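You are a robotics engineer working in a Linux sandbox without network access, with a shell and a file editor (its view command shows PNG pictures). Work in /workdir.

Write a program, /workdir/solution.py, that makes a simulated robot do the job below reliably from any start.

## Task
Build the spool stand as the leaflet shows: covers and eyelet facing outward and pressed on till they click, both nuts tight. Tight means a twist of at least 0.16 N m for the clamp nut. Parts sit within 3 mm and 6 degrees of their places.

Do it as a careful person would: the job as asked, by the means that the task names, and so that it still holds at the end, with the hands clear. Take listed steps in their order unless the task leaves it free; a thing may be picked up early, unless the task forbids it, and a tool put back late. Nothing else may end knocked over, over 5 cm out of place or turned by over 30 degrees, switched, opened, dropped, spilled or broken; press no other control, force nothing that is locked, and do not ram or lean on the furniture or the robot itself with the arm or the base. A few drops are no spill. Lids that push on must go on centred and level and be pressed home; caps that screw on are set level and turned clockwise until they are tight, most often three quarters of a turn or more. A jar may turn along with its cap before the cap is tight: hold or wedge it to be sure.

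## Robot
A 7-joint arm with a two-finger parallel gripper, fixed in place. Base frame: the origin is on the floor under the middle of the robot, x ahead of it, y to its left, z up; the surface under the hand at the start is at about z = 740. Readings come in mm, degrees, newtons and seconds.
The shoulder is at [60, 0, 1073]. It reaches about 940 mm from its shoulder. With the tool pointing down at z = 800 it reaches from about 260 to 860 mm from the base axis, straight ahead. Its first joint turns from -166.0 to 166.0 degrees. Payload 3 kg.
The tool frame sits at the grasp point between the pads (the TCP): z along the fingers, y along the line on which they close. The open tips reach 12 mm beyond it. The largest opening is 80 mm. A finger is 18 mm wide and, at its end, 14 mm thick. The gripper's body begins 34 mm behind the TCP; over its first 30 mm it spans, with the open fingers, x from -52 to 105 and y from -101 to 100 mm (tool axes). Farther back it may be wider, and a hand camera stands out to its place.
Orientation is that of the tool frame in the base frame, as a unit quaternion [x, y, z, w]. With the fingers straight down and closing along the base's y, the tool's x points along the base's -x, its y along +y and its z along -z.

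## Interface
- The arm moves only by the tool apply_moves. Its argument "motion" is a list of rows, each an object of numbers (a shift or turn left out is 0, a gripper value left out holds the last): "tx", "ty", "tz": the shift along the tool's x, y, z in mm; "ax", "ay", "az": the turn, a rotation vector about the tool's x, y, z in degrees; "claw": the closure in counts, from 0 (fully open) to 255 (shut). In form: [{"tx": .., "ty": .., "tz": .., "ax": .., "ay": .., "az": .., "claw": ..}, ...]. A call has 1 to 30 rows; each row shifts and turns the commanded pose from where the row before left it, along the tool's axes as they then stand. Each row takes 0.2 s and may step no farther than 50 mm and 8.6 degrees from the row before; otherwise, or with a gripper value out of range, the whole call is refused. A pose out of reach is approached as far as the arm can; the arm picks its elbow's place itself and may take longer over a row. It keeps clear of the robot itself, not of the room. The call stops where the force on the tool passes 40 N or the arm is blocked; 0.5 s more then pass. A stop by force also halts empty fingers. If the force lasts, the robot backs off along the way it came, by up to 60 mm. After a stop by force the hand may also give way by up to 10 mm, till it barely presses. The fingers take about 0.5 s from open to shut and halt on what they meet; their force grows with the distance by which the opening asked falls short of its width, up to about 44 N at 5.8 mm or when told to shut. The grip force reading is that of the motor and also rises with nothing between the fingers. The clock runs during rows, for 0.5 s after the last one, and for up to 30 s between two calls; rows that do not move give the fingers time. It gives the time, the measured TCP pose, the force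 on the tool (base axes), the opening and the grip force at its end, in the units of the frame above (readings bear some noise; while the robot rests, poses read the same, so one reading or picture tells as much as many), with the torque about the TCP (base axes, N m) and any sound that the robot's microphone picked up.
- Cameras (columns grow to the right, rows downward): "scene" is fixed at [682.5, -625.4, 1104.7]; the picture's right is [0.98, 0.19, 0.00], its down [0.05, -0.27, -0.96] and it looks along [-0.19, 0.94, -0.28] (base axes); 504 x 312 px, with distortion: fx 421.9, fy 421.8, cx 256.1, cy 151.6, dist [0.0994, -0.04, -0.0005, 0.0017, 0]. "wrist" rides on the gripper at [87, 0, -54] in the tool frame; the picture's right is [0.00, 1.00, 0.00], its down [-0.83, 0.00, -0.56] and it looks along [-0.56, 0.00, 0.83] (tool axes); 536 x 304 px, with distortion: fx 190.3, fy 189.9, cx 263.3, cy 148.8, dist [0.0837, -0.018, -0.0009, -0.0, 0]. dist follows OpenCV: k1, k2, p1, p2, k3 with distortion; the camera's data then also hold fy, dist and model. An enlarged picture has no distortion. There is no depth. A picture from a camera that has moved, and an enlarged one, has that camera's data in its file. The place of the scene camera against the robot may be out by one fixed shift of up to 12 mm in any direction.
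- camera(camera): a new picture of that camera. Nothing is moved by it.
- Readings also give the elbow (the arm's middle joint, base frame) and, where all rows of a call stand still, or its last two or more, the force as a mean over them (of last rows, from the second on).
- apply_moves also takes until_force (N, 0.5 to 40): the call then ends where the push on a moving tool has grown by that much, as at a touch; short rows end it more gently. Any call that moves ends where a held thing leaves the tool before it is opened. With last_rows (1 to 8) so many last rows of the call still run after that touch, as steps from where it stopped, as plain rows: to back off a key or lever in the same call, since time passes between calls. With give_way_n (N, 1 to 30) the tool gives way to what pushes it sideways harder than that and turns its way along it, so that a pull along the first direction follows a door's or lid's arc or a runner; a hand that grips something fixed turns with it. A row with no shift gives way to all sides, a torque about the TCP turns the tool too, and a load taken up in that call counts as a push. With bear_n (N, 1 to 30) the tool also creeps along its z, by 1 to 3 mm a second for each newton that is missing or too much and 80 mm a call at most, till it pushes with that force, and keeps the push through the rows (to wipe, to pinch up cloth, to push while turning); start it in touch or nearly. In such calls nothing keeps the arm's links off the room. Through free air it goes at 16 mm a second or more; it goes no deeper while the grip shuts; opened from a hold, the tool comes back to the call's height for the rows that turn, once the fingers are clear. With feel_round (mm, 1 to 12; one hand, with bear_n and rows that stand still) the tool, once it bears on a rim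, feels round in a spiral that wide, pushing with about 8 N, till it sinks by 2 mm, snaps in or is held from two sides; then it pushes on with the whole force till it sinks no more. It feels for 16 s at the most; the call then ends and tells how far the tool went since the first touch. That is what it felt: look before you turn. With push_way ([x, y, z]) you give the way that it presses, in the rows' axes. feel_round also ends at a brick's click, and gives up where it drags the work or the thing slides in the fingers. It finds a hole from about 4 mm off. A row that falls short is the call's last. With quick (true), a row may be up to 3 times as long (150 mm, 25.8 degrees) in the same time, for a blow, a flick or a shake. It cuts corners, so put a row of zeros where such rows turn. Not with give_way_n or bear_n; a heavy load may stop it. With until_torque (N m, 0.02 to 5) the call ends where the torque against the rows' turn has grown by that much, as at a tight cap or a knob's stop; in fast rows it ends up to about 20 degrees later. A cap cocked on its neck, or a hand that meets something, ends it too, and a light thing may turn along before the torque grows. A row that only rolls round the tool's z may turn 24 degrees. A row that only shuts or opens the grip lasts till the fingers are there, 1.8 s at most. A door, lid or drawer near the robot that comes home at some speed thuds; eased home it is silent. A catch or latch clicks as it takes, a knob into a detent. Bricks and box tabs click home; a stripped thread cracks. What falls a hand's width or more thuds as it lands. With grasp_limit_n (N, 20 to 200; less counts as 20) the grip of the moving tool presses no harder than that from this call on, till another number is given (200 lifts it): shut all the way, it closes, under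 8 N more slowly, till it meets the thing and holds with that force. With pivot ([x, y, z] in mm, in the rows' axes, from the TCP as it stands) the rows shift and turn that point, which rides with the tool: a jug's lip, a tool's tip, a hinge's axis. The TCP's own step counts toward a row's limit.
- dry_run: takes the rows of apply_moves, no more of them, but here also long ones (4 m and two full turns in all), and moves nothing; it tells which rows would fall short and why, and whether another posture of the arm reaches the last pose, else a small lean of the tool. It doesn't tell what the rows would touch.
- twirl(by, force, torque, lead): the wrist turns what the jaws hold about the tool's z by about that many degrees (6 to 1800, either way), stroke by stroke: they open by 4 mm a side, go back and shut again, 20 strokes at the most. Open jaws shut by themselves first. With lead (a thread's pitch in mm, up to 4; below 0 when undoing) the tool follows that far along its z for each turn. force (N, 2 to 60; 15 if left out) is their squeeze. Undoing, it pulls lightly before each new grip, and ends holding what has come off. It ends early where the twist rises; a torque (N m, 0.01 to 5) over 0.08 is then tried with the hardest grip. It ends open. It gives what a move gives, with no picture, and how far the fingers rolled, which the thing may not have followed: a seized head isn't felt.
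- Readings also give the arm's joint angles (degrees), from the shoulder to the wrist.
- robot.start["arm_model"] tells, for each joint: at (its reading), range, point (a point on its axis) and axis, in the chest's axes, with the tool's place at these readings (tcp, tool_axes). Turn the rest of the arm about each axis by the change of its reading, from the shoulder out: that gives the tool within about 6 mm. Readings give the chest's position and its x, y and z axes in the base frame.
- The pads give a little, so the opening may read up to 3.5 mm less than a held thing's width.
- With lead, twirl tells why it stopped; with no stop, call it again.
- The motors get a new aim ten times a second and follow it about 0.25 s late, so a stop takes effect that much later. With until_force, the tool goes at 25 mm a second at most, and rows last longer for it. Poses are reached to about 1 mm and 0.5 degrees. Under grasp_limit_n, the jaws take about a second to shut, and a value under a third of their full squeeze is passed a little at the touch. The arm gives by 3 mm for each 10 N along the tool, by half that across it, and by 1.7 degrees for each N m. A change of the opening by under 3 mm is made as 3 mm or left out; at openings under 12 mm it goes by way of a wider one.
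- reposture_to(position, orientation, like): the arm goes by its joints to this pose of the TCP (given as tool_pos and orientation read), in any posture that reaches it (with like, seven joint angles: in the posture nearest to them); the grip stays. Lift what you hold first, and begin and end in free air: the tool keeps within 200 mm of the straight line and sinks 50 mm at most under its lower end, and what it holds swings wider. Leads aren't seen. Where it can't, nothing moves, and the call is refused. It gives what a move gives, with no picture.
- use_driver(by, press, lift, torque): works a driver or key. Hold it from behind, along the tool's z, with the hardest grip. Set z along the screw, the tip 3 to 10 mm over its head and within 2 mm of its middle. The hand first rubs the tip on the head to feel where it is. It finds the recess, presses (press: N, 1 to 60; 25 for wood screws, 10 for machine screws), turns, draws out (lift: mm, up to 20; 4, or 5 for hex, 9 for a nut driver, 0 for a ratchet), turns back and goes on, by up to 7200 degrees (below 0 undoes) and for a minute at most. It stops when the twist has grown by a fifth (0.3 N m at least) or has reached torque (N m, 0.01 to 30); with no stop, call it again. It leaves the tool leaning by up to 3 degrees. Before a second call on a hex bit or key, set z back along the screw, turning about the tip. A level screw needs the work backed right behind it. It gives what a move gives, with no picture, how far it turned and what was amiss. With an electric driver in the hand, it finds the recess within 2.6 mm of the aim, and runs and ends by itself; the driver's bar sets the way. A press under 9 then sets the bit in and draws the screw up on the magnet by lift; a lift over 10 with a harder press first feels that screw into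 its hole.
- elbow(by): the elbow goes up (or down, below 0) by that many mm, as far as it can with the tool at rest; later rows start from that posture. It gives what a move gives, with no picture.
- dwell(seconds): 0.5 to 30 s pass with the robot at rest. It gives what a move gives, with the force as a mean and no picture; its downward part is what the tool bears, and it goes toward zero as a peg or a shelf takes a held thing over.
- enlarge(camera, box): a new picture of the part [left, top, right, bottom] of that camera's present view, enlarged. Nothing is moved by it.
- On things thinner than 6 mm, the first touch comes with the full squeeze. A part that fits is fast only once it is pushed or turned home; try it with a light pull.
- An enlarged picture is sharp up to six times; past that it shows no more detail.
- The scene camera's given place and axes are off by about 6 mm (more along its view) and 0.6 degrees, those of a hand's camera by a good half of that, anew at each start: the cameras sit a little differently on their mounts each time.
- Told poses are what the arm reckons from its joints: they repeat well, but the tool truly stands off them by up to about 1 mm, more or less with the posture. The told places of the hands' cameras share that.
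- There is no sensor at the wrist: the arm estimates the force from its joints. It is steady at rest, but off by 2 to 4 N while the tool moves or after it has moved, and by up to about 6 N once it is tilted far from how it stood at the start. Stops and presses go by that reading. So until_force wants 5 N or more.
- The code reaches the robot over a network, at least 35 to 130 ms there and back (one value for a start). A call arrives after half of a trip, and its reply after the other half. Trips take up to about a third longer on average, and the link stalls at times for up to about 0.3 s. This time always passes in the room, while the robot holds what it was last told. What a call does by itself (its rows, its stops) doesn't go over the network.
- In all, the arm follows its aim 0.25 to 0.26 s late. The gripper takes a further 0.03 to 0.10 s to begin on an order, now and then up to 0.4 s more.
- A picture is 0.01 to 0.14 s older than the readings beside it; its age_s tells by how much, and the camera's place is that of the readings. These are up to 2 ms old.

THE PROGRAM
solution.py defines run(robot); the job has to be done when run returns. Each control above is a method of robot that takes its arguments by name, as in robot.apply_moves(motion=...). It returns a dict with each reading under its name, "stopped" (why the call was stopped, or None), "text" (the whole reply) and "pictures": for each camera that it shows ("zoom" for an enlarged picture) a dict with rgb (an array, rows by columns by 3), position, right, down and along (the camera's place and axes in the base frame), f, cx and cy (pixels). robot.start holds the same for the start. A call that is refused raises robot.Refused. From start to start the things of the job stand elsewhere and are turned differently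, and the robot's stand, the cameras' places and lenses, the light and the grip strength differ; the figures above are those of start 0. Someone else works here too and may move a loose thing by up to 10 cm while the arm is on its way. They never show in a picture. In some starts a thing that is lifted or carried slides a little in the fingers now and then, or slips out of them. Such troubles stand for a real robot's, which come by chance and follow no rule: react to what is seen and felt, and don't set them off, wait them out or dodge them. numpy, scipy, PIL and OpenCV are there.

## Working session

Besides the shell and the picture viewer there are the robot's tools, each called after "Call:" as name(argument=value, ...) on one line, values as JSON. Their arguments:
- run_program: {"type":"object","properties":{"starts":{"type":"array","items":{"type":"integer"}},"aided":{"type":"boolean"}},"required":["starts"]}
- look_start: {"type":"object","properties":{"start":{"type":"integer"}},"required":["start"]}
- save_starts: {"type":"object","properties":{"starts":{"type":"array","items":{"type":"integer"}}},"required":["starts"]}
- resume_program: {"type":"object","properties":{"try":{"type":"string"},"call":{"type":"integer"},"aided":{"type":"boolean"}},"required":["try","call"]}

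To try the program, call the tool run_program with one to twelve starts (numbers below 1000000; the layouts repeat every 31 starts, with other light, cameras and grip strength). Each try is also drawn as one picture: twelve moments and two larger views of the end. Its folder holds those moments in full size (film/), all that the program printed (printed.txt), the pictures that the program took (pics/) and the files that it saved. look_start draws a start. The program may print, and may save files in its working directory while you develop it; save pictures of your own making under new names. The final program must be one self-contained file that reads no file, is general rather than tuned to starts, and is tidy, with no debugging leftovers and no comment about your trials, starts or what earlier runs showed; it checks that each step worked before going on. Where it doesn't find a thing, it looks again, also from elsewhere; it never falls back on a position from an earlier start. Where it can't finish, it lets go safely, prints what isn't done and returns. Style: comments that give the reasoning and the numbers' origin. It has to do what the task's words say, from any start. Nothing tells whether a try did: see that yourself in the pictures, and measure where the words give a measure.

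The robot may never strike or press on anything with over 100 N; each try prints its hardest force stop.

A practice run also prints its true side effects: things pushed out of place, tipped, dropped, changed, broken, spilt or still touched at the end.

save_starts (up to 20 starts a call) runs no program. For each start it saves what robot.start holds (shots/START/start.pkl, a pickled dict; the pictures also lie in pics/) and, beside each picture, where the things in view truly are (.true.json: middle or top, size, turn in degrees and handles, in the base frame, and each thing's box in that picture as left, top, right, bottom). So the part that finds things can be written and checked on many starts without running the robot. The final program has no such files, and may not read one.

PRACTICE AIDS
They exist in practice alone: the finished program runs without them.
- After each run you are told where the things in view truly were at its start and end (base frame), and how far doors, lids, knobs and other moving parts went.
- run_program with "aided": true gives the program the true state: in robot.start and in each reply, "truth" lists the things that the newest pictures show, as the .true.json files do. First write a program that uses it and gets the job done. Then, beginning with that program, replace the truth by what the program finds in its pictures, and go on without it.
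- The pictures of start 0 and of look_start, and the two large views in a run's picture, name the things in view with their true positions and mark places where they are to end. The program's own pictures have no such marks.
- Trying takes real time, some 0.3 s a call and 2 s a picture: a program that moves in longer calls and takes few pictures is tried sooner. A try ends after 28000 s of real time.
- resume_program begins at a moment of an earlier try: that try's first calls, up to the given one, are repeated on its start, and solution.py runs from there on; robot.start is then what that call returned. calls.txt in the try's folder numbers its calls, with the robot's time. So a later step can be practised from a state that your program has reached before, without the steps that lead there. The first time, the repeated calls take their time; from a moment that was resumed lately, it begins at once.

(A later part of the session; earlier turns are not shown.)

Call:
run_program(starts=[217,218,219,220,221,222,223,224,225,226,227,228], aided=true)

```text
start 217: the program ran to its end; ended at 2859 s after 1699 calls; force stops 0; side effects: none; picture: runs/046_start217/film.png
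truly, at the start (base frame, mm): spool stand base middle [524.0, 289.0, 767.0], turned -55.0 degrees; roller rail middle [425.0, 604.0, 756.0], turned 61.0 degrees; roller bearing middle [363.0, 364.0, 755.0], turned -46.0 degrees; roller bearing middle [325.0, 404.0, 755.0], turned -46.0 degrees; roller rail middle [833.0, 216.0, 754.0], turned -130.0 degrees; roller bearing middle [598.0, 108.0, 755.0], turned -38.0 degrees; roller bearing middle [642.0, 74.0, 755.0], turned -38.0 degrees; clamp bar middle [631.0, 3.0, 758.0], turned -38.0 degrees; filament guide middle [251.0, 391.0, 753.0], turned 44.0 degrees; rail cover middle [351.0, 477.0, 760.0], turned -46.0 degrees; clamp nut middle [429.0, 408.0, 754.0], turned -157.0 degrees; rail cover middle [712.0, 108.0, 760.0], turned -38.0 degrees; clamp nut middle [770.0, 17.0, 754.0], turned 28.0 degrees; guide eyelet middle [283.0, 343.0, 756.0], turned 71.0 degrees; stand rail board middle [337.0, 463.0, 748.0], turned -46.0 degrees; spool stand leaflet middle [720.0, 512.0, 873.0], turned -41.0 degrees
truly, at the end (base frame, mm): spool stand base middle [523.0, 289.0, 767.0], turned -55.0 degrees; roller rail middle [505.0, 314.0, 772.0], turned -145.0 degrees; roller bearing middle [508.0, 238.0, 782.0], turned 35.0 degrees; roller bearing middle [470.0, 291.0, 782.0], turned 125.0 degrees; roller rail middle [541.0, 263.0, 772.0], turned 35.0 degrees; roller bearing middle [576.0, 287.0, 782.0], turned -55.0 degrees; roller bearing middle [539.0, 339.0, 782.0], turned -145.0 degrees; clamp bar middle [523.0, 289.0, 778.0], turned -55.0 degrees; filament guide middle [456.0, 242.0, 777.0], turned -55.0 degrees; rail cover middle [500.0, 322.0, 778.0], turned -145.0 degrees; clamp nut middle [562.0, 234.0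, 789.0], turned -58.0 degrees; rail cover middle [546.0, 256.0, 778.0], turned 35.0 degrees; clamp nut middle [484.0, 344.0, 789.0], turned 46.0 degrees; guide eyelet middle [451.0, 238.0, 793.0], turned 125.0 degrees; stand rail board middle [337.0, 464.0, 748.0], turned -46.0 degrees; stand clamp board middle [700.0, 92.0, 748.0], turned -38.0 degrees
done

start 218: the program ran to its end; ended at 1697 s after 1205 calls; force stops 0; side effects: none; picture: runs/046_start218/film.png
truly, at the start (base frame, mm): spool stand base middle [532.0, 293.0, 767.0], turned 54.0 degrees; roller rail middle [428.0, 590.0, 756.0], turned 61.0 degrees; roller bearing middle [354.0, 367.0, 755.0], turned -45.0 degrees; roller bearing middle [315.0, 406.0, 755.0], turned -45.0 degrees; roller rail middle [801.0, 153.0, 757.0], turned -12.0 degrees; roller bearing middle [613.0, 116.0, 755.0], turned -47.0 degrees; roller bearing middle [651.0, 76.0, 755.0], turned -47.0 degrees; clamp bar middle [630.0, 8.0, 758.0], turned -47.0 degrees; filament guide middle [241.0, 395.0, 753.0], turned 88.0 degrees; rail cover middle [341.0, 480.0, 760.0], turned -45.0 degrees; clamp nut middle [162.0, 440.0, 754.0], turned 7.0 degrees; rail cover middle [726.0, 98.0, 760.0], turned -47.0 degrees; clamp nut middle [708.0, 3.0, 754.0], turned 103.0 degrees; guide eyelet middle [340.0, 326.0, 756.0], turned 12.0 degrees; stand rail board middle [326.0, 466.0, 748.0], turned -45.0 degrees; teal t-shirt middle [176.0, 709.0, 784.0], its own corners (two of the hem, then the upper outer ends) [[248.0, 648.0, 743.0], [155.0, 703.0, 742.0], [324.0, 743.0, 752.0], [183.0, 618.0, 741.0]], the middle of its top edge [121.0, 810.0, 745.0], 12% lying open
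truly, at the end (base frame, mm): spool stand base middle [532.0, 293.0, 767.0], turned 54.0 degrees; roller rail middle [513.0, 268.0, 772.0], turned -36.0 degrees; roller bearing middle [479.0, 291.0, 781.0], turned -40.0 degrees; roller rail middle [551.0, 318.0, 772.0], turned 144.0 degrees; clamp bar middle [481.0, 191.0, 750.0], turned 9.0 degrees; filament guide middle [240.0, 395.0, 753.0], turned 88.0 degrees; rail cover middle [556.0, 325.0, 778.0], turned 144.0 degrees; clamp nut middle [162.0, 439.0, 754.0], turned 7.0 degrees; rail cover middle [508.0, 260.0, 778.0], turned -36.0 degrees; clamp nut middle [708.0, 3.0, 754.0], turned 103.0 degrees; stand clamp board middle [711.0, 85.0, 748.0], turned -47.0 degrees; stand rail board middle [326.0, 465.0, 748.0], turned -45.0 degrees; spool stand leaflet middle [742.0, 518.0, 873.0], turned -39.0 degrees
failed Setback('the fingers missed the bar') 8

start 219: the program ran to its end; ended at 938 s after 671 calls; force stops 0; side effects: none; picture: runs/046_start219/film.png
truly, at the start (base frame, mm): spool stand base middle [548.0, 478.0, 767.0], turned -39.0 degrees; roller rail middle [425.0, 712.0, 757.0], turned 129.0 degrees; roller bearing middle [394.0, 544.0, 755.0], turned -46.0 degrees; roller bearing middle [356.0, 584.0, 755.0], turned -46.0 degrees; roller rail middle [846.0, 352.0, 757.0], turned -71.0 degrees; roller bearing middle [645.0, 330.0, 755.0], turned -58.0 degrees; roller bearing middle [673.0, 283.0, 755.0], turned -58.0 degrees; clamp bar middle [639.0, 221.0, 758.0], turned -58.0 degrees; filament guide middle [264.0, 575.0, 753.0], turned 161.0 degrees; rail cover middle [383.0, 657.0, 760.0], turned -46.0 degrees; clamp nut middle [374.0, 783.0, 754.0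], turned -118.0 degrees; rail cover middle [752.0, 291.0, 760.0], turned -58.0 degrees; clamp nut middle [797.0, 185.0, 754.0], turned -140.0 degrees; guide eyelet middle [328.0, 605.0, 756.0], turned 39.0 degrees
truly, at the end (base frame, mm): spool stand base middle [548.0, 478.0, 767.0], turned -39.0 degrees; roller rail middle [572.0, 458.0, 772.0], turned 51.0 degrees; roller bearing middle [547.0, 425.0, 781.0], turned -129.0 degrees; roller bearing middle [497.0, 466.0, 781.0], turned 55.0 degrees; roller rail middle [524.0, 498.0, 772.0], turned -129.0 degrees; roller bearing middle [599.0, 490.0, 781.0], turned -125.0 degrees; roller bearing middle [610.0, 451.0, 751.0], turned 94.0 degrees; clamp bar middle [639.0, 221.0, 758.0], turned -58.0 degrees; filament guide middle [264.0, 575.0, 753.0], turned 161.0 degrees; rail cover middle [383.0, 657.0, 760.0], turned -46.0 degrees; clamp nut middle [374.0, 783.0, 754.0], turned -118.0 degrees; rail cover middle [752.0, 290.0, 760.0], turned -58.0 degrees; clamp nut middle [797.0, 184.0, 754.0], turned -140.0 degrees; guide eyelet middle [329.0, 606.0, 756.0], turned 39.0 degrees; stand clamp board middle [734.0, 280.0, 748.0], turned -58.0 degrees; spool stand leaflet middle [759.0, 715.0, 873.0], turned -44.0 degrees
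failed Setback('no way to take the bearing') 5

start 220: the program ran to its end; ended at 2748 s after 1918 calls; force stops 0; side effects: stand bar is still touched; picture: runs/046_start220/film.png
truly, at the start (base frame, mm): spool stand base middle [539.0, 340.0, 767.0], turned 131.0 degrees; roller rail middle [471.0, 696.0, 749.0], turned -126.0 degrees; roller bearing middle [374.0, 449.0, 755.0], turned -35.0 degrees; roller bearing middle [329.0, 481.0, 755.0], turned -35.0 degrees; roller rail middle [837.0, 242.0, 754.0], turned 75.0 degrees; roller bearing middle [597.0, 155.0, 755.0], turned -45.0 degrees; roller bearing middle [636.0, 116.0, 755.0], turned -45.0 degrees; clamp bar middle [616.0, 47.0, 758.0], turned -45.0 degrees; filament guide middle [277.0, 425.0, 753.0], turned -80.0 degrees; rail cover middle [342.0, 559.0, 760.0], turned -35.0 degrees; clamp nut middle [309.0, 523.0, 754.0], turned -77.0 degrees; rail cover middle [710.0, 140.0, 760.0], turned -45.0 degrees; clamp nut middle [736.0, 46.0, 754.0], turned -7.0 degrees; guide eyelet middle [409.0, 504.0, 756.0], turned 100.0 degrees; stand clamp board middle [696.0, 126.0, 748.0], turned -45.0 degrees
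truly, at the end (base frame, mm): spool stand base middle [539.0, 340.0, 767.0], turned 131.0 degrees; roller rail middle [560.0, 317.0, 772.0], turned 41.0 degrees; roller bearing middle [488.0, 342.0, 793.0], turned -141.0 degrees; roller rail middle [520.0, 366.0, 777.0], turned -139.0 degrees; roller bearing middle [551.0, 395.0, 780.0], turned -120.0 degrees; clamp bar middle [544.0, 347.0, 789.0], turned -49.0 degrees; filament guide middle [277.0, 425.0, 753.0], turned -80.0 degrees; rail cover middle [514.0, 374.0, 783.0], turned -139.0 degrees; clamp nut middle [251.0, 525.0, 754.0], turned -77.0 degrees; rail cover middle [565.0, 310.0, 778.0], turned 41.0 degrees; clamp nut middle [737.0, 47.0, 754.0], turned -7.0 degrees; guide eyelet middle [409.0, 504.0, 756.0], turned 100.0 degrees; stand clamp board middle [697.0, 127.0, 748.0], turned -45.0 degrees; spool stand leaflet middle [741.0, 559.0, 873.0], turned -49.0 degrees; stand rail board middle [330.0, 542.0, 748.0], turned -35.0 degrees
failed Setback('the fingers missed the bar') 8

start 221: the program ran to its end; ended at 504 s after 255 calls; force stops 0; side effects: none; picture: runs/046_start221/film.png
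truly, at the start (base frame, mm): spool stand base middle [562.0, 380.0, 767.0], turned -36.0 degrees; roller rail middle [447.0, 661.0, 757.0], turned 117.0 degrees; roller bearing middle [396.0, 464.0, 755.0], turned -48.0 degrees; roller bearing middle [359.0, 505.0, 755.0], turned -48.0 degrees; roller rail middle [897.0, 301.0, 756.0], turned -101.0 degrees; roller bearing middle [691.0, 215.0, 755.0], turned -47.0 degrees; roller bearing middle [729.0, 175.0, 755.0], turned -47.0 degrees; clamp bar middle [708.0, 107.0, 758.0], turned -47.0 degrees; filament guide middle [229.0, 514.0, 753.0], turned 122.0 degrees; rail cover middle [387.0, 578.0, 760.0], turned -48.0 degrees; clamp nut middle [303.0, 535.0, 754.0], turned -142.0 degrees; rail cover middle [804.0, 198.0, 760.0], turned -47.0 degrees; clamp nut middle [737.0, 128.0, 754.0], turned -147.0 degrees; guide eyelet middle [456.0, 516.0, 756.0], turned 2.0 degrees
truly, at the end (base frame, mm): spool stand base middle [562.0, 380.0, 767.0], turned -36.0 degrees; roller rail middle [587.0, 362.0, 772.0], turned 54.0 degrees; roller bearing middle [396.0, 464.0, 755.0], turned -48.0 degrees; roller bearing middle [359.0, 504.0, 755.0], turned -48.0 degrees; roller rail middle [943.0, 329.0, 749.0], turned -97.0 degrees; roller bearing middle [691.0, 215.0, 755.0], turned -47.0 degrees; roller bearing middle [729.0, 175.0, 755.0], turned -47.0 degrees; clamp bar middle [708.0, 107.0, 758.0], turned -47.0 degrees; filament guide middle [229.0, 514.0, 753.0], turned 122.0 degrees; rail cover middle [387.0, 578.0, 760.0], turned -48.0 degrees; clamp nut middle [303.0, 535.0, 754.0], turned -142.0 degrees; rail cover middle [804.0, 198.0, 760.0], turned -47.0 degrees; clamp nut middle [737.0, 128.0, 754.0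], turned -147.0 degrees; guide eyelet middle [456.0, 516.0, 756.0], turned 2.0 degrees; stand clamp board middle [790.0, 184.0, 748.0], turned -47.0 degrees; spool stand leaflet middle [732.0, 658.0, 873.0], turned -36.0 degrees
failed Setback('no way to take the rail') 1

start 222: the program ran to its end; ended at 2815 s after 1815 calls; force stops 1, the hardest at 40 N; side effects: none; picture: runs/046_start222/film.png
truly, at the start (base frame, mm): spool stand base middle [569.0, 380.0, 767.0], turned -43.0 degrees; roller rail middle [477.0, 725.0, 754.0], turned -88.0 degrees; roller bearing middle [373.0, 483.0, 755.0], turned -53.0 degrees; roller bearing middle [340.0, 526.0, 755.0], turned -53.0 degrees; roller rail middle [850.0, 269.0, 757.0], turned 161.0 degrees; roller bearing middle [659.0, 241.0, 755.0], turned -48.0 degrees; roller bearing middle [696.0, 201.0, 755.0], turned -48.0 degrees; clamp bar middle [674.0, 133.0, 758.0], turned -48.0 degrees; filament guide middle [252.0, 481.0, 753.0], turned -147.0 degrees; rail cover middle [374.0, 597.0, 760.0], turned -53.0 degrees; clamp nut middle [426.0, 524.0, 754.0], turned -156.0 degrees; rail cover middle [771.0, 222.0, 760.0], turned -48.0 degrees; clamp nut middle [814.0, 111.0, 754.0], turned 120.0 degrees; guide eyelet middle [313.0, 486.0, 756.0], turned 24.0 degrees; stand clamp board middle [756.0, 209.0, 748.0], turned -48.0 degrees
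truly, at the end (base frame, mm): spool stand base middle [568.0, 380.0, 767.0], turned -43.0 degrees; roller rail middle [545.0, 402.0, 772.0], turned -133.0 degrees; roller bearing middle [516.0, 372.0, 782.0], turned -133.0 degrees; roller bearing middle [573.0, 433.0, 782.0], turned -132.0 degrees; roller rail middle [591.0, 359.0, 772.0], turned 47.0 degrees; roller bearing middle [621.0, 389.0, 782.0], turned -131.0 degrees; roller bearing middle [564.0, 327.0, 782.0], turned -42.0 degrees; clamp bar middle [568.0, 380.0, 778.0], turned 138.0 degrees; filament guide middle [513.0, 320.0, 777.0], turned -43.0 degrees; rail cover middle [539.0, 408.0, 778.0], turned -133.0 degrees; clamp nut middle [618.0, 334.0, 789.0], turned 126.0 degrees; rail cover middle [598.0, 353.0, 778.0], turned 47.0 degrees; clamp nut middle [518.0, 426.0, 789.0], turned -90.0 degrees; guide eyelet middle [508.0, 315.0, 793.0], turned -43.0 degrees; stand clamp board middle [756.0, 209.0, 748.0], turned -48.0 degrees; stand rail board middle [358.0, 585.0, 748.0], turned -53.0 degrees
done

start 223: the program ran to its end; ended at 3858 s after 2879 calls; force stops 0; side effects: stand cover1 is still touched; picture: runs/046_start223/film.png
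truly, at the start (base frame, mm): spool stand base middle [633.0, 393.0, 767.0], turned -131.0 degrees; roller rail middle [495.0, 629.0, 757.0], turned -44.0 degrees; roller bearing middle [458.0, 461.0, 755.0], turned -44.0 degrees; roller bearing middle [418.0, 499.0, 755.0], turned -44.0 degrees; roller rail middle [894.0, 263.0, 757.0], turned -48.0 degrees; roller bearing middle [725.0, 230.0, 755.0], turned -48.0 degrees; roller bearing middle [762.0, 190.0, 755.0], turned -48.0 degrees; clamp bar middle [740.0, 122.0, 758.0], turned -48.0 degrees; filament guide middle [342.0, 520.0, 753.0], turned -7.0 degrees; rail cover middle [442.0, 574.0, 760.0], turned -44.0 degrees; clamp nut middle [505.0, 509.0, 754.0], turned -92.0 degrees; rail cover middle [837.0, 211.0, 760.0], turned -48.0 degrees; clamp nut middle [833.0, 48.0, 754.0], turned -117.0 degrees; guide eyelet middle [398.0, 540.0, 756.0], turned 25.0 degrees
truly, at the end (base frame, mm): spool stand base middle [632.0, 393.0, 767.0], turned -131.0 degrees; roller rail middle [611.0, 370.0, 772.0], turned -41.0 degrees; roller bearing middle [621.0, 445.0, 782.0], turned 50.0 degrees; roller rail middle [652.0, 417.0, 772.0], turned 139.0 degrees; roller bearing middle [685.0, 390.0, 782.0], turned -40.0 degrees; clamp bar middle [632.0, 393.0, 778.0], turned -131.0 degrees; filament guide middle [342.0, 520.0, 753.0], turned -7.0 degrees; rail cover middle [606.0, 363.0, 778.0], turned -41.0 degrees; clamp nut middle [677.0, 444.0, 789.0], turned 126.0 degrees; rail cover middle [658.0, 423.0, 778.0], turned 139.0 degrees; clamp nut middle [587.0, 342.0, 789.0], turned 139.0 degrees; guide eyelet middle [398.0, 540.0, 756.0], turned 25.0 degrees; spool stand leaflet middle [836.0, 601.0, 873.0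], turned -39.0 degrees; stand rail board middle [428.0, 559.0, 748.0], turned -44.0 degrees; stand clamp board middle [822.0, 198.0, 748.0], turned -47.0 degrees
enough

start 224: the program ran to its end; ended at 2713 s after 1782 calls; force stops 1, the hardest at 40 N; side effects: none; picture: runs/046_start224/film.png
truly, at the start (base frame, mm): spool stand base middle [503.0, 353.0, 767.0], turned -38.0 degrees; roller rail middle [412.0, 671.0, 757.0], turned -45.0 degrees; roller bearing middle [372.0, 449.0, 755.0], turned -44.0 degrees; roller bearing middle [333.0, 487.0, 755.0], turned -44.0 degrees; roller rail middle [808.0, 282.0, 755.0], turned 48.0 degrees; roller bearing middle [596.0, 156.0, 755.0], turned -36.0 degrees; roller bearing middle [640.0, 124.0, 755.0], turned -36.0 degrees; clamp bar middle [632.0, 53.0, 758.0], turned -36.0 degrees; filament guide middle [222.0, 470.0, 753.0], turned 54.0 degrees; rail cover middle [357.0, 562.0, 760.0], turned -44.0 degrees; clamp nut middle [287.0, 533.0, 754.0], turned -44.0 degrees; rail cover middle [710.0, 161.0, 760.0], turned -36.0 degrees; clamp nut middle [642.0, 225.0, 754.0], turned 133.0 degrees; guide eyelet middle [322.0, 439.0, 756.0], turned 48.0 degrees; stand rail board middle [343.0, 548.0, 748.0], turned -44.0 degrees; teal t-shirt middle [176.0, 779.0, 784.0], its own corners (two of the hem, then the upper outer ends) [[248.0, 719.0, 743.0], [155.0, 773.0, 742.0], [324.0, 814.0, 752.0], [183.0, 688.0, 741.0]], the middle of its top edge [121.0, 880.0, 745.0], 12% lying open
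truly, at the end (base frame, mm): spool stand base middle [501.0, 351.0, 767.0], turned -38.0 degrees; roller rail middle [476.0, 371.0, 772.0], turned -128.0 degrees; roller bearing middle [552.0, 363.0, 782.0], turned 50.0 degrees; roller bearing middle [449.0, 338.0, 782.0], turned 54.0 degrees; roller rail middle [525.0, 331.0, 772.0], turned 52.0 degrees; roller bearing middle [500.0, 298.0, 782.0], turned 54.0 degrees; roller bearing middle [501.0, 404.0, 782.0], turned -38.0 degrees; clamp bar middle [501.0, 351.0, 778.0], turned -38.0 degrees; filament guide middle [449.0, 287.0, 777.0], turned -38.0 degrees; rail cover middle [469.0, 376.0, 778.0], turned -128.0 degrees; clamp nut middle [447.0, 393.0, 789.0], turned 147.0 degrees; rail cover middle [532.0, 326.0, 778.0], turned 52.0 degrees; clamp nut middle [554.0, 309.0, 789.0], turned 134.0 degrees; guide eyelet middle [446.0, 282.0, 793.0], turned 142.0 degrees; stand rail board middle [343.0, 546.0, 748.0], turned -44.0 degrees; stand clamp board middle [698.0, 144.0, 748.0], turned -36.0 degrees
done

start 225: the program ran to its end; ended at 2114 s after 1487 calls; force stops 0; side effects: stand nut1 is still touched; picture: runs/046_start225/film.png
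truly, at the start (base frame, mm): spool stand base middle [474.0, 293.0, 767.0], turned 127.0 degrees; roller rail middle [392.0, 644.0, 754.0], turned 85.0 degrees; roller bearing middle [306.0, 401.0, 755.0], turned -49.0 degrees; roller bearing middle [270.0, 443.0, 755.0], turned -49.0 degrees; roller rail middle [727.0, 184.0, 757.0], turned -43.0 degrees; roller bearing middle [560.0, 138.0, 755.0], turned -43.0 degrees; roller bearing middle [601.0, 100.0, 755.0], turned -43.0 degrees; clamp bar middle [584.0, 31.0, 758.0], turned -43.0 degrees; filament guide middle [199.0, 442.0, 753.0], turned 178.0 degrees; rail cover middle [301.0, 515.0, 760.0], turned -49.0 degrees; clamp nut middle [245.0, 476.0, 754.0], turned 175.0 degrees; rail cover middle [674.0, 128.0, 760.0], turned -43.0 degrees; clamp nut middle [722.0, 23.0, 754.0], turned -120.0 degrees; guide eyelet middle [219.0, 375.0, 756.0], turned 5.0 degrees; stand rail board middle [285.0, 502.0, 748.0], turned -49.0 degrees; teal t-shirt middle [141.0, 744.0, 784.0], its own corners (two of the hem, then the upper outer ends) [[213.0, 683.0, 743.0], [120.0, 738.0, 742.0], [289.0, 778.0, 752.0], [147.0, 653.0, 741.0]], the middle of its top edge [85.0, 845.0, 745.0], 12% lying open
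truly, at the end (base frame, mm): spool stand base middle [481.0, 323.0, 767.0], turned 140.0 degrees; roller rail middle [506.0, 303.0, 772.0], turned 50.0 degrees; roller bearing middle [430.0, 312.0, 782.0], turned -175.0 degrees; roller bearing middle [479.0, 271.0, 781.0], turned 46.0 degrees; roller rail middle [457.0, 343.0, 772.0], turned -130.0 degrees; roller bearing middle [483.0, 377.0, 781.0], turned 96.0 degrees; roller bearing middle [533.0, 335.0, 782.0], turned -130.0 degrees; clamp bar middle [482.0, 323.0, 778.0], turned -40.0 degrees; filament guide middle [199.0, 442.0, 753.0], turned 178.0 degrees; rail cover middle [451.0, 349.0, 778.0], turned -130.0 degrees; clamp nut middle [429.0, 367.0, 795.0], turned 90.0 degrees; rail cover middle [512.0, 298.0, 778.0], turned 50.0 degrees; clamp nut middle [467.0, 307.0, 961.0], turned -82.0 degrees; guide eyelet middle [219.0, 375.0, 756.0], turned 5.0 degrees; stand rail board middle [285.0, 502.0, 748.0], turned -49.0 degrees; stand clamp board middle [661.0, 113.0, 748.0], turned -43.0 degrees
failed Setback("the base wasn't where it had been") 9

start 226: the program ran to its end; ended at 1738 s after 1129 calls; force stops 0; side effects: stand bar is still touched; picture: runs/046_start226/film.png
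truly, at the start (base frame, mm): spool stand base middle [615.0, 302.0, 767.0], turned -30.0 degrees; roller rail middle [475.0, 545.0, 757.0], turned -42.0 degrees; roller bearing middle [443.0, 375.0, 755.0], turned -42.0 degrees; roller bearing middle [402.0, 412.0, 755.0], turned -42.0 degrees; roller rail middle [907.0, 165.0, 757.0], turned -61.0 degrees; roller bearing middle [712.0, 149.0, 755.0], turned -52.0 degrees; roller bearing middle [745.0, 105.0, 755.0], turned -52.0 degrees; clamp bar middle [718.0, 40.0, 758.0], turned -52.0 degrees; filament guide middle [491.0, 427.0, 753.0], turned -23.0 degrees; rail cover middle [423.0, 488.0, 760.0], turned -42.0 degrees; clamp nut middle [362.0, 439.0, 754.0], turned -21.0 degrees; rail cover middle [822.0, 121.0, 760.0], turned -52.0 degrees; clamp nut middle [888.0, 23.0, 754.0], turned 69.0 degrees; guide eyelet middle [366.0, 371.0, 756.0], turned -28.0 degrees
truly, at the end (base frame, mm): spool stand base middle [615.0, 302.0, 767.0], turned -30.0 degrees; roller rail middle [642.0, 286.0, 772.0], turned 60.0 degrees; roller bearing middle [566.0, 282.0, 781.0], turned 61.0 degrees; roller bearing middle [608.0, 354.0, 781.0], turned -117.0 degrees; roller rail middle [588.0, 317.0, 772.0], turned -120.0 degrees; roller bearing middle [622.0, 249.0, 781.0], turned 59.0 degrees; clamp bar middle [615.0, 301.0, 778.0], turned 150.0 degrees; filament guide middle [493.0, 425.0, 753.0], turned -23.0 degrees; rail cover middle [580.0, 322.0, 778.0], turned -120.0 degrees; clamp nut middle [363.0, 438.0, 754.0], turned -21.0 degrees; rail cover middle [650.0, 281.0, 778.0], turned 60.0 degrees; clamp nut middle [887.0, 24.0, 754.0], turned 68.0 degrees; guide eyelet middle [368.0, 370.0, 756.0], turned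 -28.0 degrees; stand rail board middle [411.0, 471.0, 748.0], turned -42.0 degrees; stand clamp board middle [806.0, 110.0, 748.0], turned -52.0 degrees; spool stand leaflet middle [826.0, 552.0, 873.0], turned -51.0 degrees
failed Setback("stopped in row 3: the force on the tool changed by as much as was asked; the commanded pose now lies on the row's line, as far along as the tool got") 8

start 227: the program ran to its end; ended at 1843 s after 1417 calls; force stops 0; side effects: none; picture: runs/046_start227/film.png
truly, at the start (base frame, mm): spool stand base middle [574.0, 336.0, 767.0], turned -129.0 degrees; roller rail middle [400.0, 534.0, 757.0], turned -45.0 degrees; roller bearing middle [359.0, 366.0, 755.0], turned -45.0 degrees; roller bearing middle [320.0, 405.0, 755.0], turned -45.0 degrees; roller rail middle [782.0, 145.0, 757.0], turned -43.0 degrees; roller bearing middle [616.0, 99.0, 755.0], turned -43.0 degrees; roller bearing middle [656.0, 61.0, 755.0], turned -43.0 degrees; clamp bar middle [639.0, -8.0, 758.0], turned -43.0 degrees; filament guide middle [247.0, 391.0, 753.0], turned 45.0 degrees; rail cover middle [345.0, 480.0, 760.0], turned -45.0 degrees; clamp nut middle [274.0, 451.0, 754.0], turned -45.0 degrees; rail cover middle [730.0, 89.0, 760.0], turned -43.0 degrees; clamp nut middle [740.0, 14.0, 754.0], turned 172.0 degrees; guide eyelet middle [243.0, 348.0, 756.0], turned 43.0 degrees; stand clamp board middle [716.0, 74.0, 748.0], turned -43.0 degrees
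truly, at the end (base frame, mm): spool stand base middle [573.0, 336.0, 767.0], turned -129.0 degrees; roller rail middle [554.0, 311.0, 772.0], turned -39.0 degrees; roller bearing middle [520.0, 336.0, 781.0], turned 145.0 degrees; roller bearing middle [561.0, 388.0, 781.0], turned -35.0 degrees; roller rail middle [593.0, 360.0, 772.0], turned 141.0 degrees; clamp bar middle [447.0, 470.0, 752.0], turned -135.0 degrees; filament guide middle [247.0, 391.0, 753.0], turned 45.0 degrees; rail cover middle [548.0, 304.0, 778.0], turned -39.0 degrees; clamp nut middle [274.0, 451.0, 754.0], turned -45.0 degrees; rail cover middle [598.0, 367.0, 778.0], turned 141.0 degrees; clamp nut middle [740.0, 14.0, 754.0], turned 172.0 degrees; guide eyelet middle [243.0, 348.0, 756.0], turned 43.0 degrees; stand rail board middle [331.0, 465.0, 748.0], turned -45.0 degrees; spool stand leaflet middle [729.0, 533.0, 873.0], turned -47.0 degrees; teal t-shirt middle [176.0, 709.0, 784.0], its own corners (two of the hem, then the upper outer ends) [[248.0, 648.0, 743.0], [155.0, 703.0, 742.0], [324.0, 743.0, 752.0], [183.0, 618.0, 741.0]], the middle of its top edge [121.0, 810.0, 745.0], 12% lying open
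failed Setback('no good hold on the bar') 8

start 228: the program ran to its end; ended at 4130 s after 3152 calls; force stops 0; side effects: none; picture: runs/046_start228/film.png
truly, at the start (base frame, mm): spool stand base middle [549.0, 438.0, 767.0], turned -37.0 degrees; roller rail middle [393.0, 715.0, 757.0], turned 174.0 degrees; roller bearing middle [320.0, 503.0, 755.0], turned -52.0 degrees; roller bearing middle [287.0, 546.0, 755.0], turned -52.0 degrees; roller rail middle [764.0, 285.0, 757.0], turned -41.0 degrees; roller bearing middle [600.0, 232.0, 755.0], turned -41.0 degrees; roller bearing middle [642.0, 196.0, 755.0], turned -41.0 degrees; clamp bar middle [628.0, 126.0, 758.0], turned -41.0 degrees; filament guide middle [252.0, 498.0, 753.0], turned 76.0 degrees; rail cover middle [320.0, 617.0, 760.0], turned -52.0 degrees; clamp nut middle [375.0, 519.0, 754.0], turned -143.0 degrees; rail cover middle [714.0, 227.0, 760.0], turned -41.0 degrees; clamp nut middle [755.0, 144.0, 754.0], turned 164.0 degrees; guide eyelet middle [276.0, 592.0, 756.0], turned -56.0 degrees; stand rail board middle [304.0, 605.0, 748.0], turned -52.0 degrees
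truly, at the end (base frame, mm): spool stand base middle [549.0, 437.0, 767.0], turned -38.0 degrees; roller rail middle [524.0, 456.0, 772.0], turned -128.0 degrees; roller bearing middle [497.0, 424.0, 781.0], turned -132.0 degrees; roller bearing middle [549.0, 490.0, 781.0], turned -132.0 degrees; roller rail middle [573.0, 417.0, 772.0], turned 52.0 degrees; roller bearing middle [600.0, 450.0, 782.0], turned 54.0 degrees; clamp bar middle [549.0, 437.0, 778.0], turned -38.0 degrees; filament guide middle [471.0, 547.0, 793.0], turned 94.0 degrees; rail cover middle [517.0, 462.0, 778.0], turned -128.0 degrees; clamp nut middle [550.0, 433.0, 754.0], turned -27.0 degrees; rail cover middle [580.0, 412.0, 778.0], turned 52.0 degrees; clamp nut middle [602.0, 395.0, 789.0], turned -53.0 degrees; stand rail board middle [478.0, 623.0, 779.0], turned -38.0 degrees; spool stand leaflet middle [744.0, 709.0, 873.0], turned -49.0 degrees; stand clamp board middle [701.0, 212.0, 748.0], turned -41.0 degrees
failed Setback('stopped in row 6: the held thing left the tool; the commanded pose is now the measured one') 10
```

```bash
cd /workdir/dev; python3 t30.py 046
```

```text
046_start217
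   363 bearing [-85  28  73] [(-116, 28, 3, -165, 0)] g*4 IN 
   616 bearing [104   9  72] [(32, -42, 42, 90, 91)] g*3 IN 
   914 bar [ 83 -22  88] [(82, -19, 12, -123, 0)] R60 g*2 IN 
   1024 nut [-114   -7   68] [(-101, -23, 12, 83, 90)] g*3 IN 
   1449 guide [  0 -82  93] [(-31, -83, 24, -180, 90)] g*3 IN 
   1596 eyelet [ -34 -106   91] [(-41, -205, 7, 160, 90)] g*2 IN 
046_start218
   358 bearing [ 17 -76  79] [(70, -17, 19, -70, 90)] g*2 IN 
   563 bearing [-48  42  83] [(32, 42, 42, -90, 89)] R60 g*2 IN 
   904 bar [-27 -37  96] [(-28, -38, 60, -15, 2)] R32 R60 R52 R16 R0 no_way_to_take_the_bar R60 R16 R8 R4*2 R60 R0 no_way_to_take_the_bar R62 R24 R0 no_way_to_take_the_bar R68 R60*3 R4 R2 no_way_to_take_the_bar R60 R40 R60*2 R68 R32 R0 no_way_to_take_the_bar R68 R0 no_way_to_take END
046_start219
   341 bearing [-44 -80  75] [(-45, -80, 19, -84, 90)] g*2 IN 
   552 bearing [30 -4 76] [(33, -42, 41, -90, 88)] R0 no_way_to_take_the_bea R0 no_way_to_take_the_bea R0 no_way_to_take_the_bea R0 no_way_to_take_the_bea R0 no_way_to_take_the_bea R0 no_way_to_take_the_bea R0 no_way_to_take_the_bea R0 no_way_to_take_the_bea R0 no_way_to_take_the_ END
046_start220
   348 bearing [ 48 -44  85] [(33, 42, 41, 89, 92)] R96 g*2 IN 
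   635 bearing [-48  41  87] [(33, 42, 42, 89, 91)] R72 g*2 IN 
   1039 bar [  0  -1 104] [(1, -6, 51, -180, 85)] R0 no_way_to_take_the_bar R48 R0 no_way_to_take_the_bar R0 no_way_to_take_the_bar R0 no_way_to_take_the_bar R0 no_way_to_take_the_bar R0 no_way_to_take_the_bar R0 no_way_to_take_the_bar no_bar_in_sight')*2 R60 g the_fingers_missed END
046_start221
046_start222
   380 bearing [ 48 -43  84] [(30, 42, 41, -85, 92)] g IN 
   653 bearing [-111    3   78] [(-32, -42, 41, -91, 92)] g*3 IN 
   987 bar [ 75 -34  87] [(75, -33, 12, -126, 0)] R14 R8 g*2 IN 
   1125 nut [-68   4  76] [(-66, 67, 14, 76, 180)] R182 g the_nut_has_slid_in_th g*3 IN 
   1574 guide [-43 -82  92] [(-42, -82, 36, 14, 90)] g IN 
   1711 eyelet [  0 -99  97] [(7, -128, 7, 152, 90)] g*2 IN 
046_start223
   459 bearing [ 47 -42  85] [(49, -43, 19, 90, 90)] g IN 
   681 bearing [-26  73  82] [(31, 42, 41, 0, 88)] g*2 IN 
   1002 bar [35 71 88] [(37, 70, 34, 17, 23)] R54 g*2 IN 
   1136 nut [ 47 -47  90] [(66, -50, 14, 35, 180)] g the_fingers_missed_the g IN 
046_start224
   333 bearing [ 80 -55  81] [(32, 42, 41, 86, 92)] g IN 
   543 bearing [20  9 81] [(32, 42, 41, 86, 92)] R12 g stopped_in_row_3:_the_ R14 R12 g the_fingers_missed_the R12 g the_fingers_missed_the R14 g stopped_in_row_3:_the_ R16 g stopped_in_row_2:_the_ R16 g the_fingers_missed_the R16 g the_fingers_missed_the R6 R4 g*3 IN 
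   1026 bar [  0  -1 104] [(0, -2, 44, 0, 9)] g*2 IN 
   1188 nut [92 -3 94] [(169, -1, 14, 146, 0)] g IN 
   1553 guide [-113    0   72] [(-112, -1, 28, 92, 90)] g IN 
   1666 eyelet [-35 -94  89] [(-37, -97, 15, 173, 90)] R59 g*2 IN 
046_start225
   375 bearing [ 48 -42  84] [(31, 42, 42, 82, 92)] g IN 
   595 bearing [ 70 -32  73] [(31, 42, 41, 85, 92)] g*2 IN 
   870 bar [-100   26   85] [(-98, 30, 4, -88, 0)] R60*2 g the_fingers_missed_the R60 R0 no_way_to_take_the_bar R60 g the_fingers_missed_the R60 g*2 IN 
   1053 nut [ 68  -1 107] [(67, -1, 55, -50, 0)] g the_fingers_missed_the R31 g stopped_in_row_6:_the_ g the_base_wasn't_where_*8 END
046_start226
   367 bearing [ 81 -62  80] [] g*3 IN 
   603 bearing [-89  38  80] [(-32, -42, 41, 91, 88)] stopped_in_row_2:_the_ g*3 IN 
   966 bar [  1   0 104] [(0, -1, 38, -180, 0)] R20 stopped_in_row_3:_the_ R20 stopped_in_row_3:_the_ R20 stopped_in_row_3:_the_ R20 stopped_in_row_3:_the_ R20 stopped_in_row_3:_the_ R20 stopped_in_row_3:_the_ R20 stopped_in_row_3:_the_ R20 stopped_in_row_3:_the_ R20 stopped_in END
046_start227
   345 bearing [ 22 -71  80] [(22, -72, 19, 121, 90)] g*2 IN 
   660 bearing [ 2 99 76] [(32, 41, 42, 93, 92)] g IN 
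   968 bar [ 20  24 100] [(24, 7, 45, 6, 146)] R20 R28 R23 no_way_to_take_the_bar R62*2 R60 g the_fingers_missed_the R52 g the_fingers_missed_the R4 R60*2 R2 R60 R0 no_way_to_take_the_bar R2 g the_fingers_missed_the R2 R60 R0 no_way_to_take_the_bar R66 R68 g no_good_hold_on_th END
046_start228
   371 bearing [ 47 -43  85] [(32, 42, 41, 94, 92)] R103 g*2 IN 
   681 bearing [-88  32  81] [(-32, -42, 41, -95, 92)] g*3 IN 
   1016 bar [ 54 -44  91] [(68, -57, 12, -114, 0)] R60 g*2 IN 
   1156 nut [-17 -14  85] [(5, -3, 14, 10, 0)] g IN 
```

```bash
cd /workdir/dev; cat i_hand.py
```

```text
from h_cell import *  # build:drop


# ---------------------------------------------------------------- picking up and setting down

GIVE = 0.4    # mm by which the arm gives for each newton, measured by pressing on a board


class Hand(Cell):
    """Takes parts, carries them and sets them down, and gets out again when that goes wrong."""

    def __init__(self, robot):
        super().__init__(robot)
        self.way_out = []    # the places that lead out of the tight place the fingers are in
        self.push = 0

    def planner(self, part=None):
        return Planner(self.arm.reach, self.heights(part), self.rests, self.boards)

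    # ---- careful moves

    def approach(self, goal, way, legs):
        """Comes to goal along way, halting at these distances before it.

        Joints that keep turning one way lag evenly, so each leg makes up for the one before.
        """
        self.way_out.insert(0, self.arm.place)
        for left in legs:
            self.move([shifted(goal, -left * way)], step=4, until_force=9)

    def creep(self, goal, way, limit, step=1.2, slack=np.inf):
        """Goes along way to goal, or till the push reaches limit. Returns how far is left.

        The force is only read at rest, since it is off by up to 4 N while the arm moves.
        A push from the side shifts the aim, so that a part in a bore isn't strained. A part
        that bears on a rim with more than slack to go is rubbed round in widening circles.
        """
        arm, aim = self.arm, goal[:3, 3].copy()
        arm.nudge(0.5 * way, still=3)
        zero, push, radii = arm.force, 0, [0.7, 1.0, 1.3, 1.7, 2.2]
        for _ in range(50):
            left = (aim - arm.place) @ way
            miss = aim - arm.place - left * way
            if left > slack and push > 2.8 and radii:
                LOG('   wiggle', round(left, 1), round(push, 1))  # build:dev
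                self.rub(way, radii.pop(0), max(0, push - 3.5) * 0.25)
            elif left < 0.3 or push > limit:
                break
            else:
                arm.nudge(min(step, left + 0.3) * way + 0.3 * miss, still=3)
            self.check_hold()
            push = (zero - arm.force) @ way
            aside = arm.force - zero + push * way
            if np.linalg.norm(aside) > 1.8:
                aim += 0.07 * aside
            TRACE('   .', round((aim - arm.place) @ way, 1), miss.round(1), round(push, 1), aside.round(1))  # build:dev
        self.carry()
        self.push = push
        return (aim - arm.place) @ way

    def rub(self, way, radius, back=0.0):
        arm = self.arm
        ring = circle((0, 0, 0), radius, 10) @ axes(x=np.cross(way, arm.pose[:3, 1]), z=way).T
        arm.follow([shifted(arm.pose, p - back * way) for p in [0 * way, *ring, ring[0], 0 * way]],
                   still=3)

    def ease(self, way):
        """Takes off all but 1 N of the push. Across the tool the arm gives half as much."""
        if self.push > 1.5:
            give = GIVE * (0.5 + 0.5 * abs(way @ self.arm.pose[:3, 2]))
            self.arm.nudge(-way * (self.push - 1) * give, still=1)
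        self.carry()

    def get_out(self):
        """Goes back the way it came, giving up a leg on which something holds it."""
        for place in self.way_out:
            self.arm.nudge(place - self.arm.place, step=5, until_force=12)
        self.way_out = []
        self.carry()

    # ---- holding

    def check_hold(self):
        if self.held and not self.grasp.fits(self.arm.opening):
            raise Setback(f"the {self.held.kind.name} has slipped")

    def pick(self, part, T, grasp):
        """Takes a part as it lies at T, unless a last look shows that it needs a new plan."""
        arm = self.arm
        self.travel(stand_off(T @ grasp.tool), min(80, grasp.opening + 14))
        # One that has fallen behind something is taken where it was seen from above.
        if not (self.locate(part) or self.is_hidden(part) or self.locate(part, 22)):
            self.phantoms += [part.middle] * bool(part.views)
            return self.forget(part)
        part.pose = min(part.kind.twins(part.pose), key=lambda P: swing(P, T))
        if np.linalg.norm(part.middle - apply(T, part.shape.middle)) > 5 or swing(part.pose, T) > 12:
            return
        if part.kind.round and abs(T[2, 2]) > 0.7:
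            spin = signed_angle(part.pose[:3, 0], T[:3, 0], part.pose[:3, 2])
            part.pose = part.pose @ pose(turn(Z, spin))
        if np.isinf(self.planner(part).cost(part.pose[None], grasp, slack=1.5, risk=0)[0]):
            return
        tool = part.pose @ grasp.tool
        part.views, part.perch = [], part.pose
        part.shunned.append(grasp)
        self.move([shifted(tool, 8 * Z - 18 * tool[:3, 2])], step=8, opening=grasp.opening)
        self.approach(tool, tool[:3, 2], (19, 15, 11, 5, 0))
        if np.linalg.norm(arm.place - tool[:3, 3]) > 1.3:
            self.move([tool], step=4, until_force=9)
        if np.linalg.norm(arm.place - tool[:3, 3]) > 1.8:
            raise Setback(f"the fingers met something at the {part.kind.name}")
        slip = inverse(tool) @ arm.pose
        arm.jaws(0)
        LOG('  grip', round(arm.opening - grasp.width, 1), arm.reply['grasp_force'], slip[:3, 3].round(2), rotation_vector(slip[:3, :3]).round(1), arm.force, arm.joints)  # build:dev
        if not grasp.known and arm.opening > 3:
            grasp.width = arm.opening + 1
        if not grasp.fits(arm.opening):
            arm.jaws(max(grasp.opening, arm.opening + 5))
            # After two misses the part is looked for anew, and a likeness here counts for less.
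            if len(part.shunned) > 1:
                self.phantoms.append(part.middle)
                self.forget(part)
            raise Setback(f"the fingers missed the {part.kind.name}")
        # The pads set the part square and midway between them; the rest of the error stays.
        slip = pose(turn(Y, rotation_vector(slip[:3, :3])[1]), slip[:3, 3] * (1, 0, 1))
        self.held, self.grasp = part, grasp.slid(grasp.tool @ slip)
        self.way_out = []
        part.shunned.pop()
        self.move([shifted(arm.pose, 10 * Z)], step=4)
        self.move([shifted(arm.pose, 20 * Z)], still=1)
        self.check_hold()

    def inspect(self):
        """Finds how the held part really lies in the fingers."""
        self.check_hold()
        part, tool = self.held, self.arm.pose
        view = self.close_up(apply(part.pose, part.shape.hull), 7)
        view.screens += [s for s in self.screens(part) if s[0] is not BASE and s[1][2, 3] < tool[2, 3]
                         and np.linalg.norm(s[1][:3, 3] - tool[:3, 3]) < 90]
        KEEP('inspect', view, kind=part.kind.name, T=part.pose, tool=tool, opening=self.arm.opening)  # build:dev
        T, quality = in_fingers(part.shape, part.pose, tool, view)
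        SHOW('inspect', view, [(part.shape, T)])  # build:dev
        if quality < 0.3:
            self.grasp.known = False
            raise Setback(f"can't make out the {part.kind.name} in the hand")
        self.grasp = self.grasp.slid(inverse(right_way_round(part.kind, T, view)) @ tool)
        self.carry()

    def let_go(self):
        """Opens just enough, waits for a round part to stop rocking, and draws the fingers back."""
        arm, opening = self.arm, self.grasp.opening
        self.carry()
        self.held = self.grasp = None
        arm.send([{"claw": arm.counts(opening)}] + [{"tz": 0}] * 5, grasp_limit_n=200)
        back = arm.place - 20 * arm.pose[:3, 2]
        self.way_out = [back, back + 25 * Z]
        self.get_out()

    def put_down(self, target):
        part = self.held
        self.travel(shifted(target @ self.grasp.tool, 28 * Z))
        part.perch = target
        self.inspect()
        if np.isinf(self.planner(part).cost(target[None], self.grasp, slack=1.5)[0]):
            LOG('  spot no longer suits')  # build:dev
            return
        tool = target @ self.grasp.tool
        self.approach(tool, -Z, (8, 2.5))
        self.creep(shifted(tool, -4 * Z), -Z, 2, 0.9)
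        self.ease(-Z)
        LOG('  put', (part.pose[:3, 3] - target[:3, 3]).round(2), rotation_vector(part.pose[:3, :3] @ target[:3, :3].T).round(1), self.arm.joints)  # build:dev
        self.let_go()
        part.pose = shifted(target, (part.pose[:3, 3] - target[:3, 3]) * (1, 1, 0))

    def put_away(self):
        """Lowers the held part onto a board by feel, however it lies in the fingers."""
        part, meant = self.held, self.grasp.slid(self.grasp.intended)
        tool = self.planner(part).any_spot(part.kind, meant, part.pose) @ meant.tool
        # A part that has swung round between the pads hangs lower by up to half its length.
        self.travel(shifted(tool, (15 + part.shape.radius) * Z))
        self.grasp.width = self.arm.opening + 1
        self.creep(shifted(tool, -1 * Z), -Z, 2, 1 + part.shape.radius / 50)
        self.ease(-Z)
        self.let_go()
        self.forget(part)

    def fetch(self, kind, goals):
        """Ends holding a part of the kind in a way that lets it be built in at one of the goals."""
        if self.held and not (self.held.kind is kind and self.grasp.known):
            self.put_away()
        part = self.held
        for _ in range(12):
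            if part not in self.parts:
                if kind in self.last_seen or not self.loose(kind):
                    self.search(kind)
                if not self.loose(kind):
                    raise Setback(f"no {kind.name} in sight")
                # First one that is in the way or hasn't been seen since it fell, else the nearest.
                part = min(self.loose(kind), key=lambda p: (
                    len(p.shunned) - 3 * self.on_stand(p), bool(p.views),
                    np.linalg.norm(p.middle - goals[0][:3, 3])))
            try:
                T, grasp, onward = self.planner(part).plan(kind, part.pose, goals, part.shunned, self.grasp)
            except Setback:
                # The part may lie otherwise than it seemed to.
                if self.held:
                    self.grasp.known = False
                else:
                    self.forget(part)
                raise
            LOG(' plan', kind.name, 'w', grasp.width, 'tcp', grasp.tool[:3, 3].round(1), 'z', grasp.tool[:3, 2].round(2), 'cam', (T @ grasp.tool)[2, 0].round(2), 'to', None if onward is None else (onward[:3, 3].round(), onward[2, :3].round()))  # build:dev
            if not self.held:
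                self.pick(part, T, grasp)
            if self.held and onward is None:
                return part
            if self.held and self.grasp.known:
                self.put_down(onward)
            elif self.held:
                self.put_away()
        raise Setback(f"no good hold on the {kind.name}")

    def loose(self, kind):
        return [p for p in self.parts if p.kind is kind and p.seat is None]

    def recover(self):
        """After a setback: notes a part that has left the fingers, and gets them clear.

        If the hand was stopped by something, that may have been moved, so it looks there.
        """
        bumped, place = self.bumped, self.arm.place
        if self.held and self.arm.opening < 2:
            self.carry()
            part, self.held, self.grasp = self.held, None, None
            # One that was lost just over its perch most likely lies there; the next pick looks.
            if np.linalg.norm(part.middle - apply(part.perch, part.shape.middle)) < 45:
                part.pose = part.perch
            else:
                self.forget(part)
        elif self.held and not self.grasp.fits(self.arm.opening):
            self.grasp.known = False
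        elif not self.held and self.arm.opening > 2 and self.arm.reply["grasp_force"] > 5:
            self.arm.jaws(self.arm.opening + 7)
        self.get_out()
        self.bumped = False
        if bumped and self.parts:
            self.glance(place)
```

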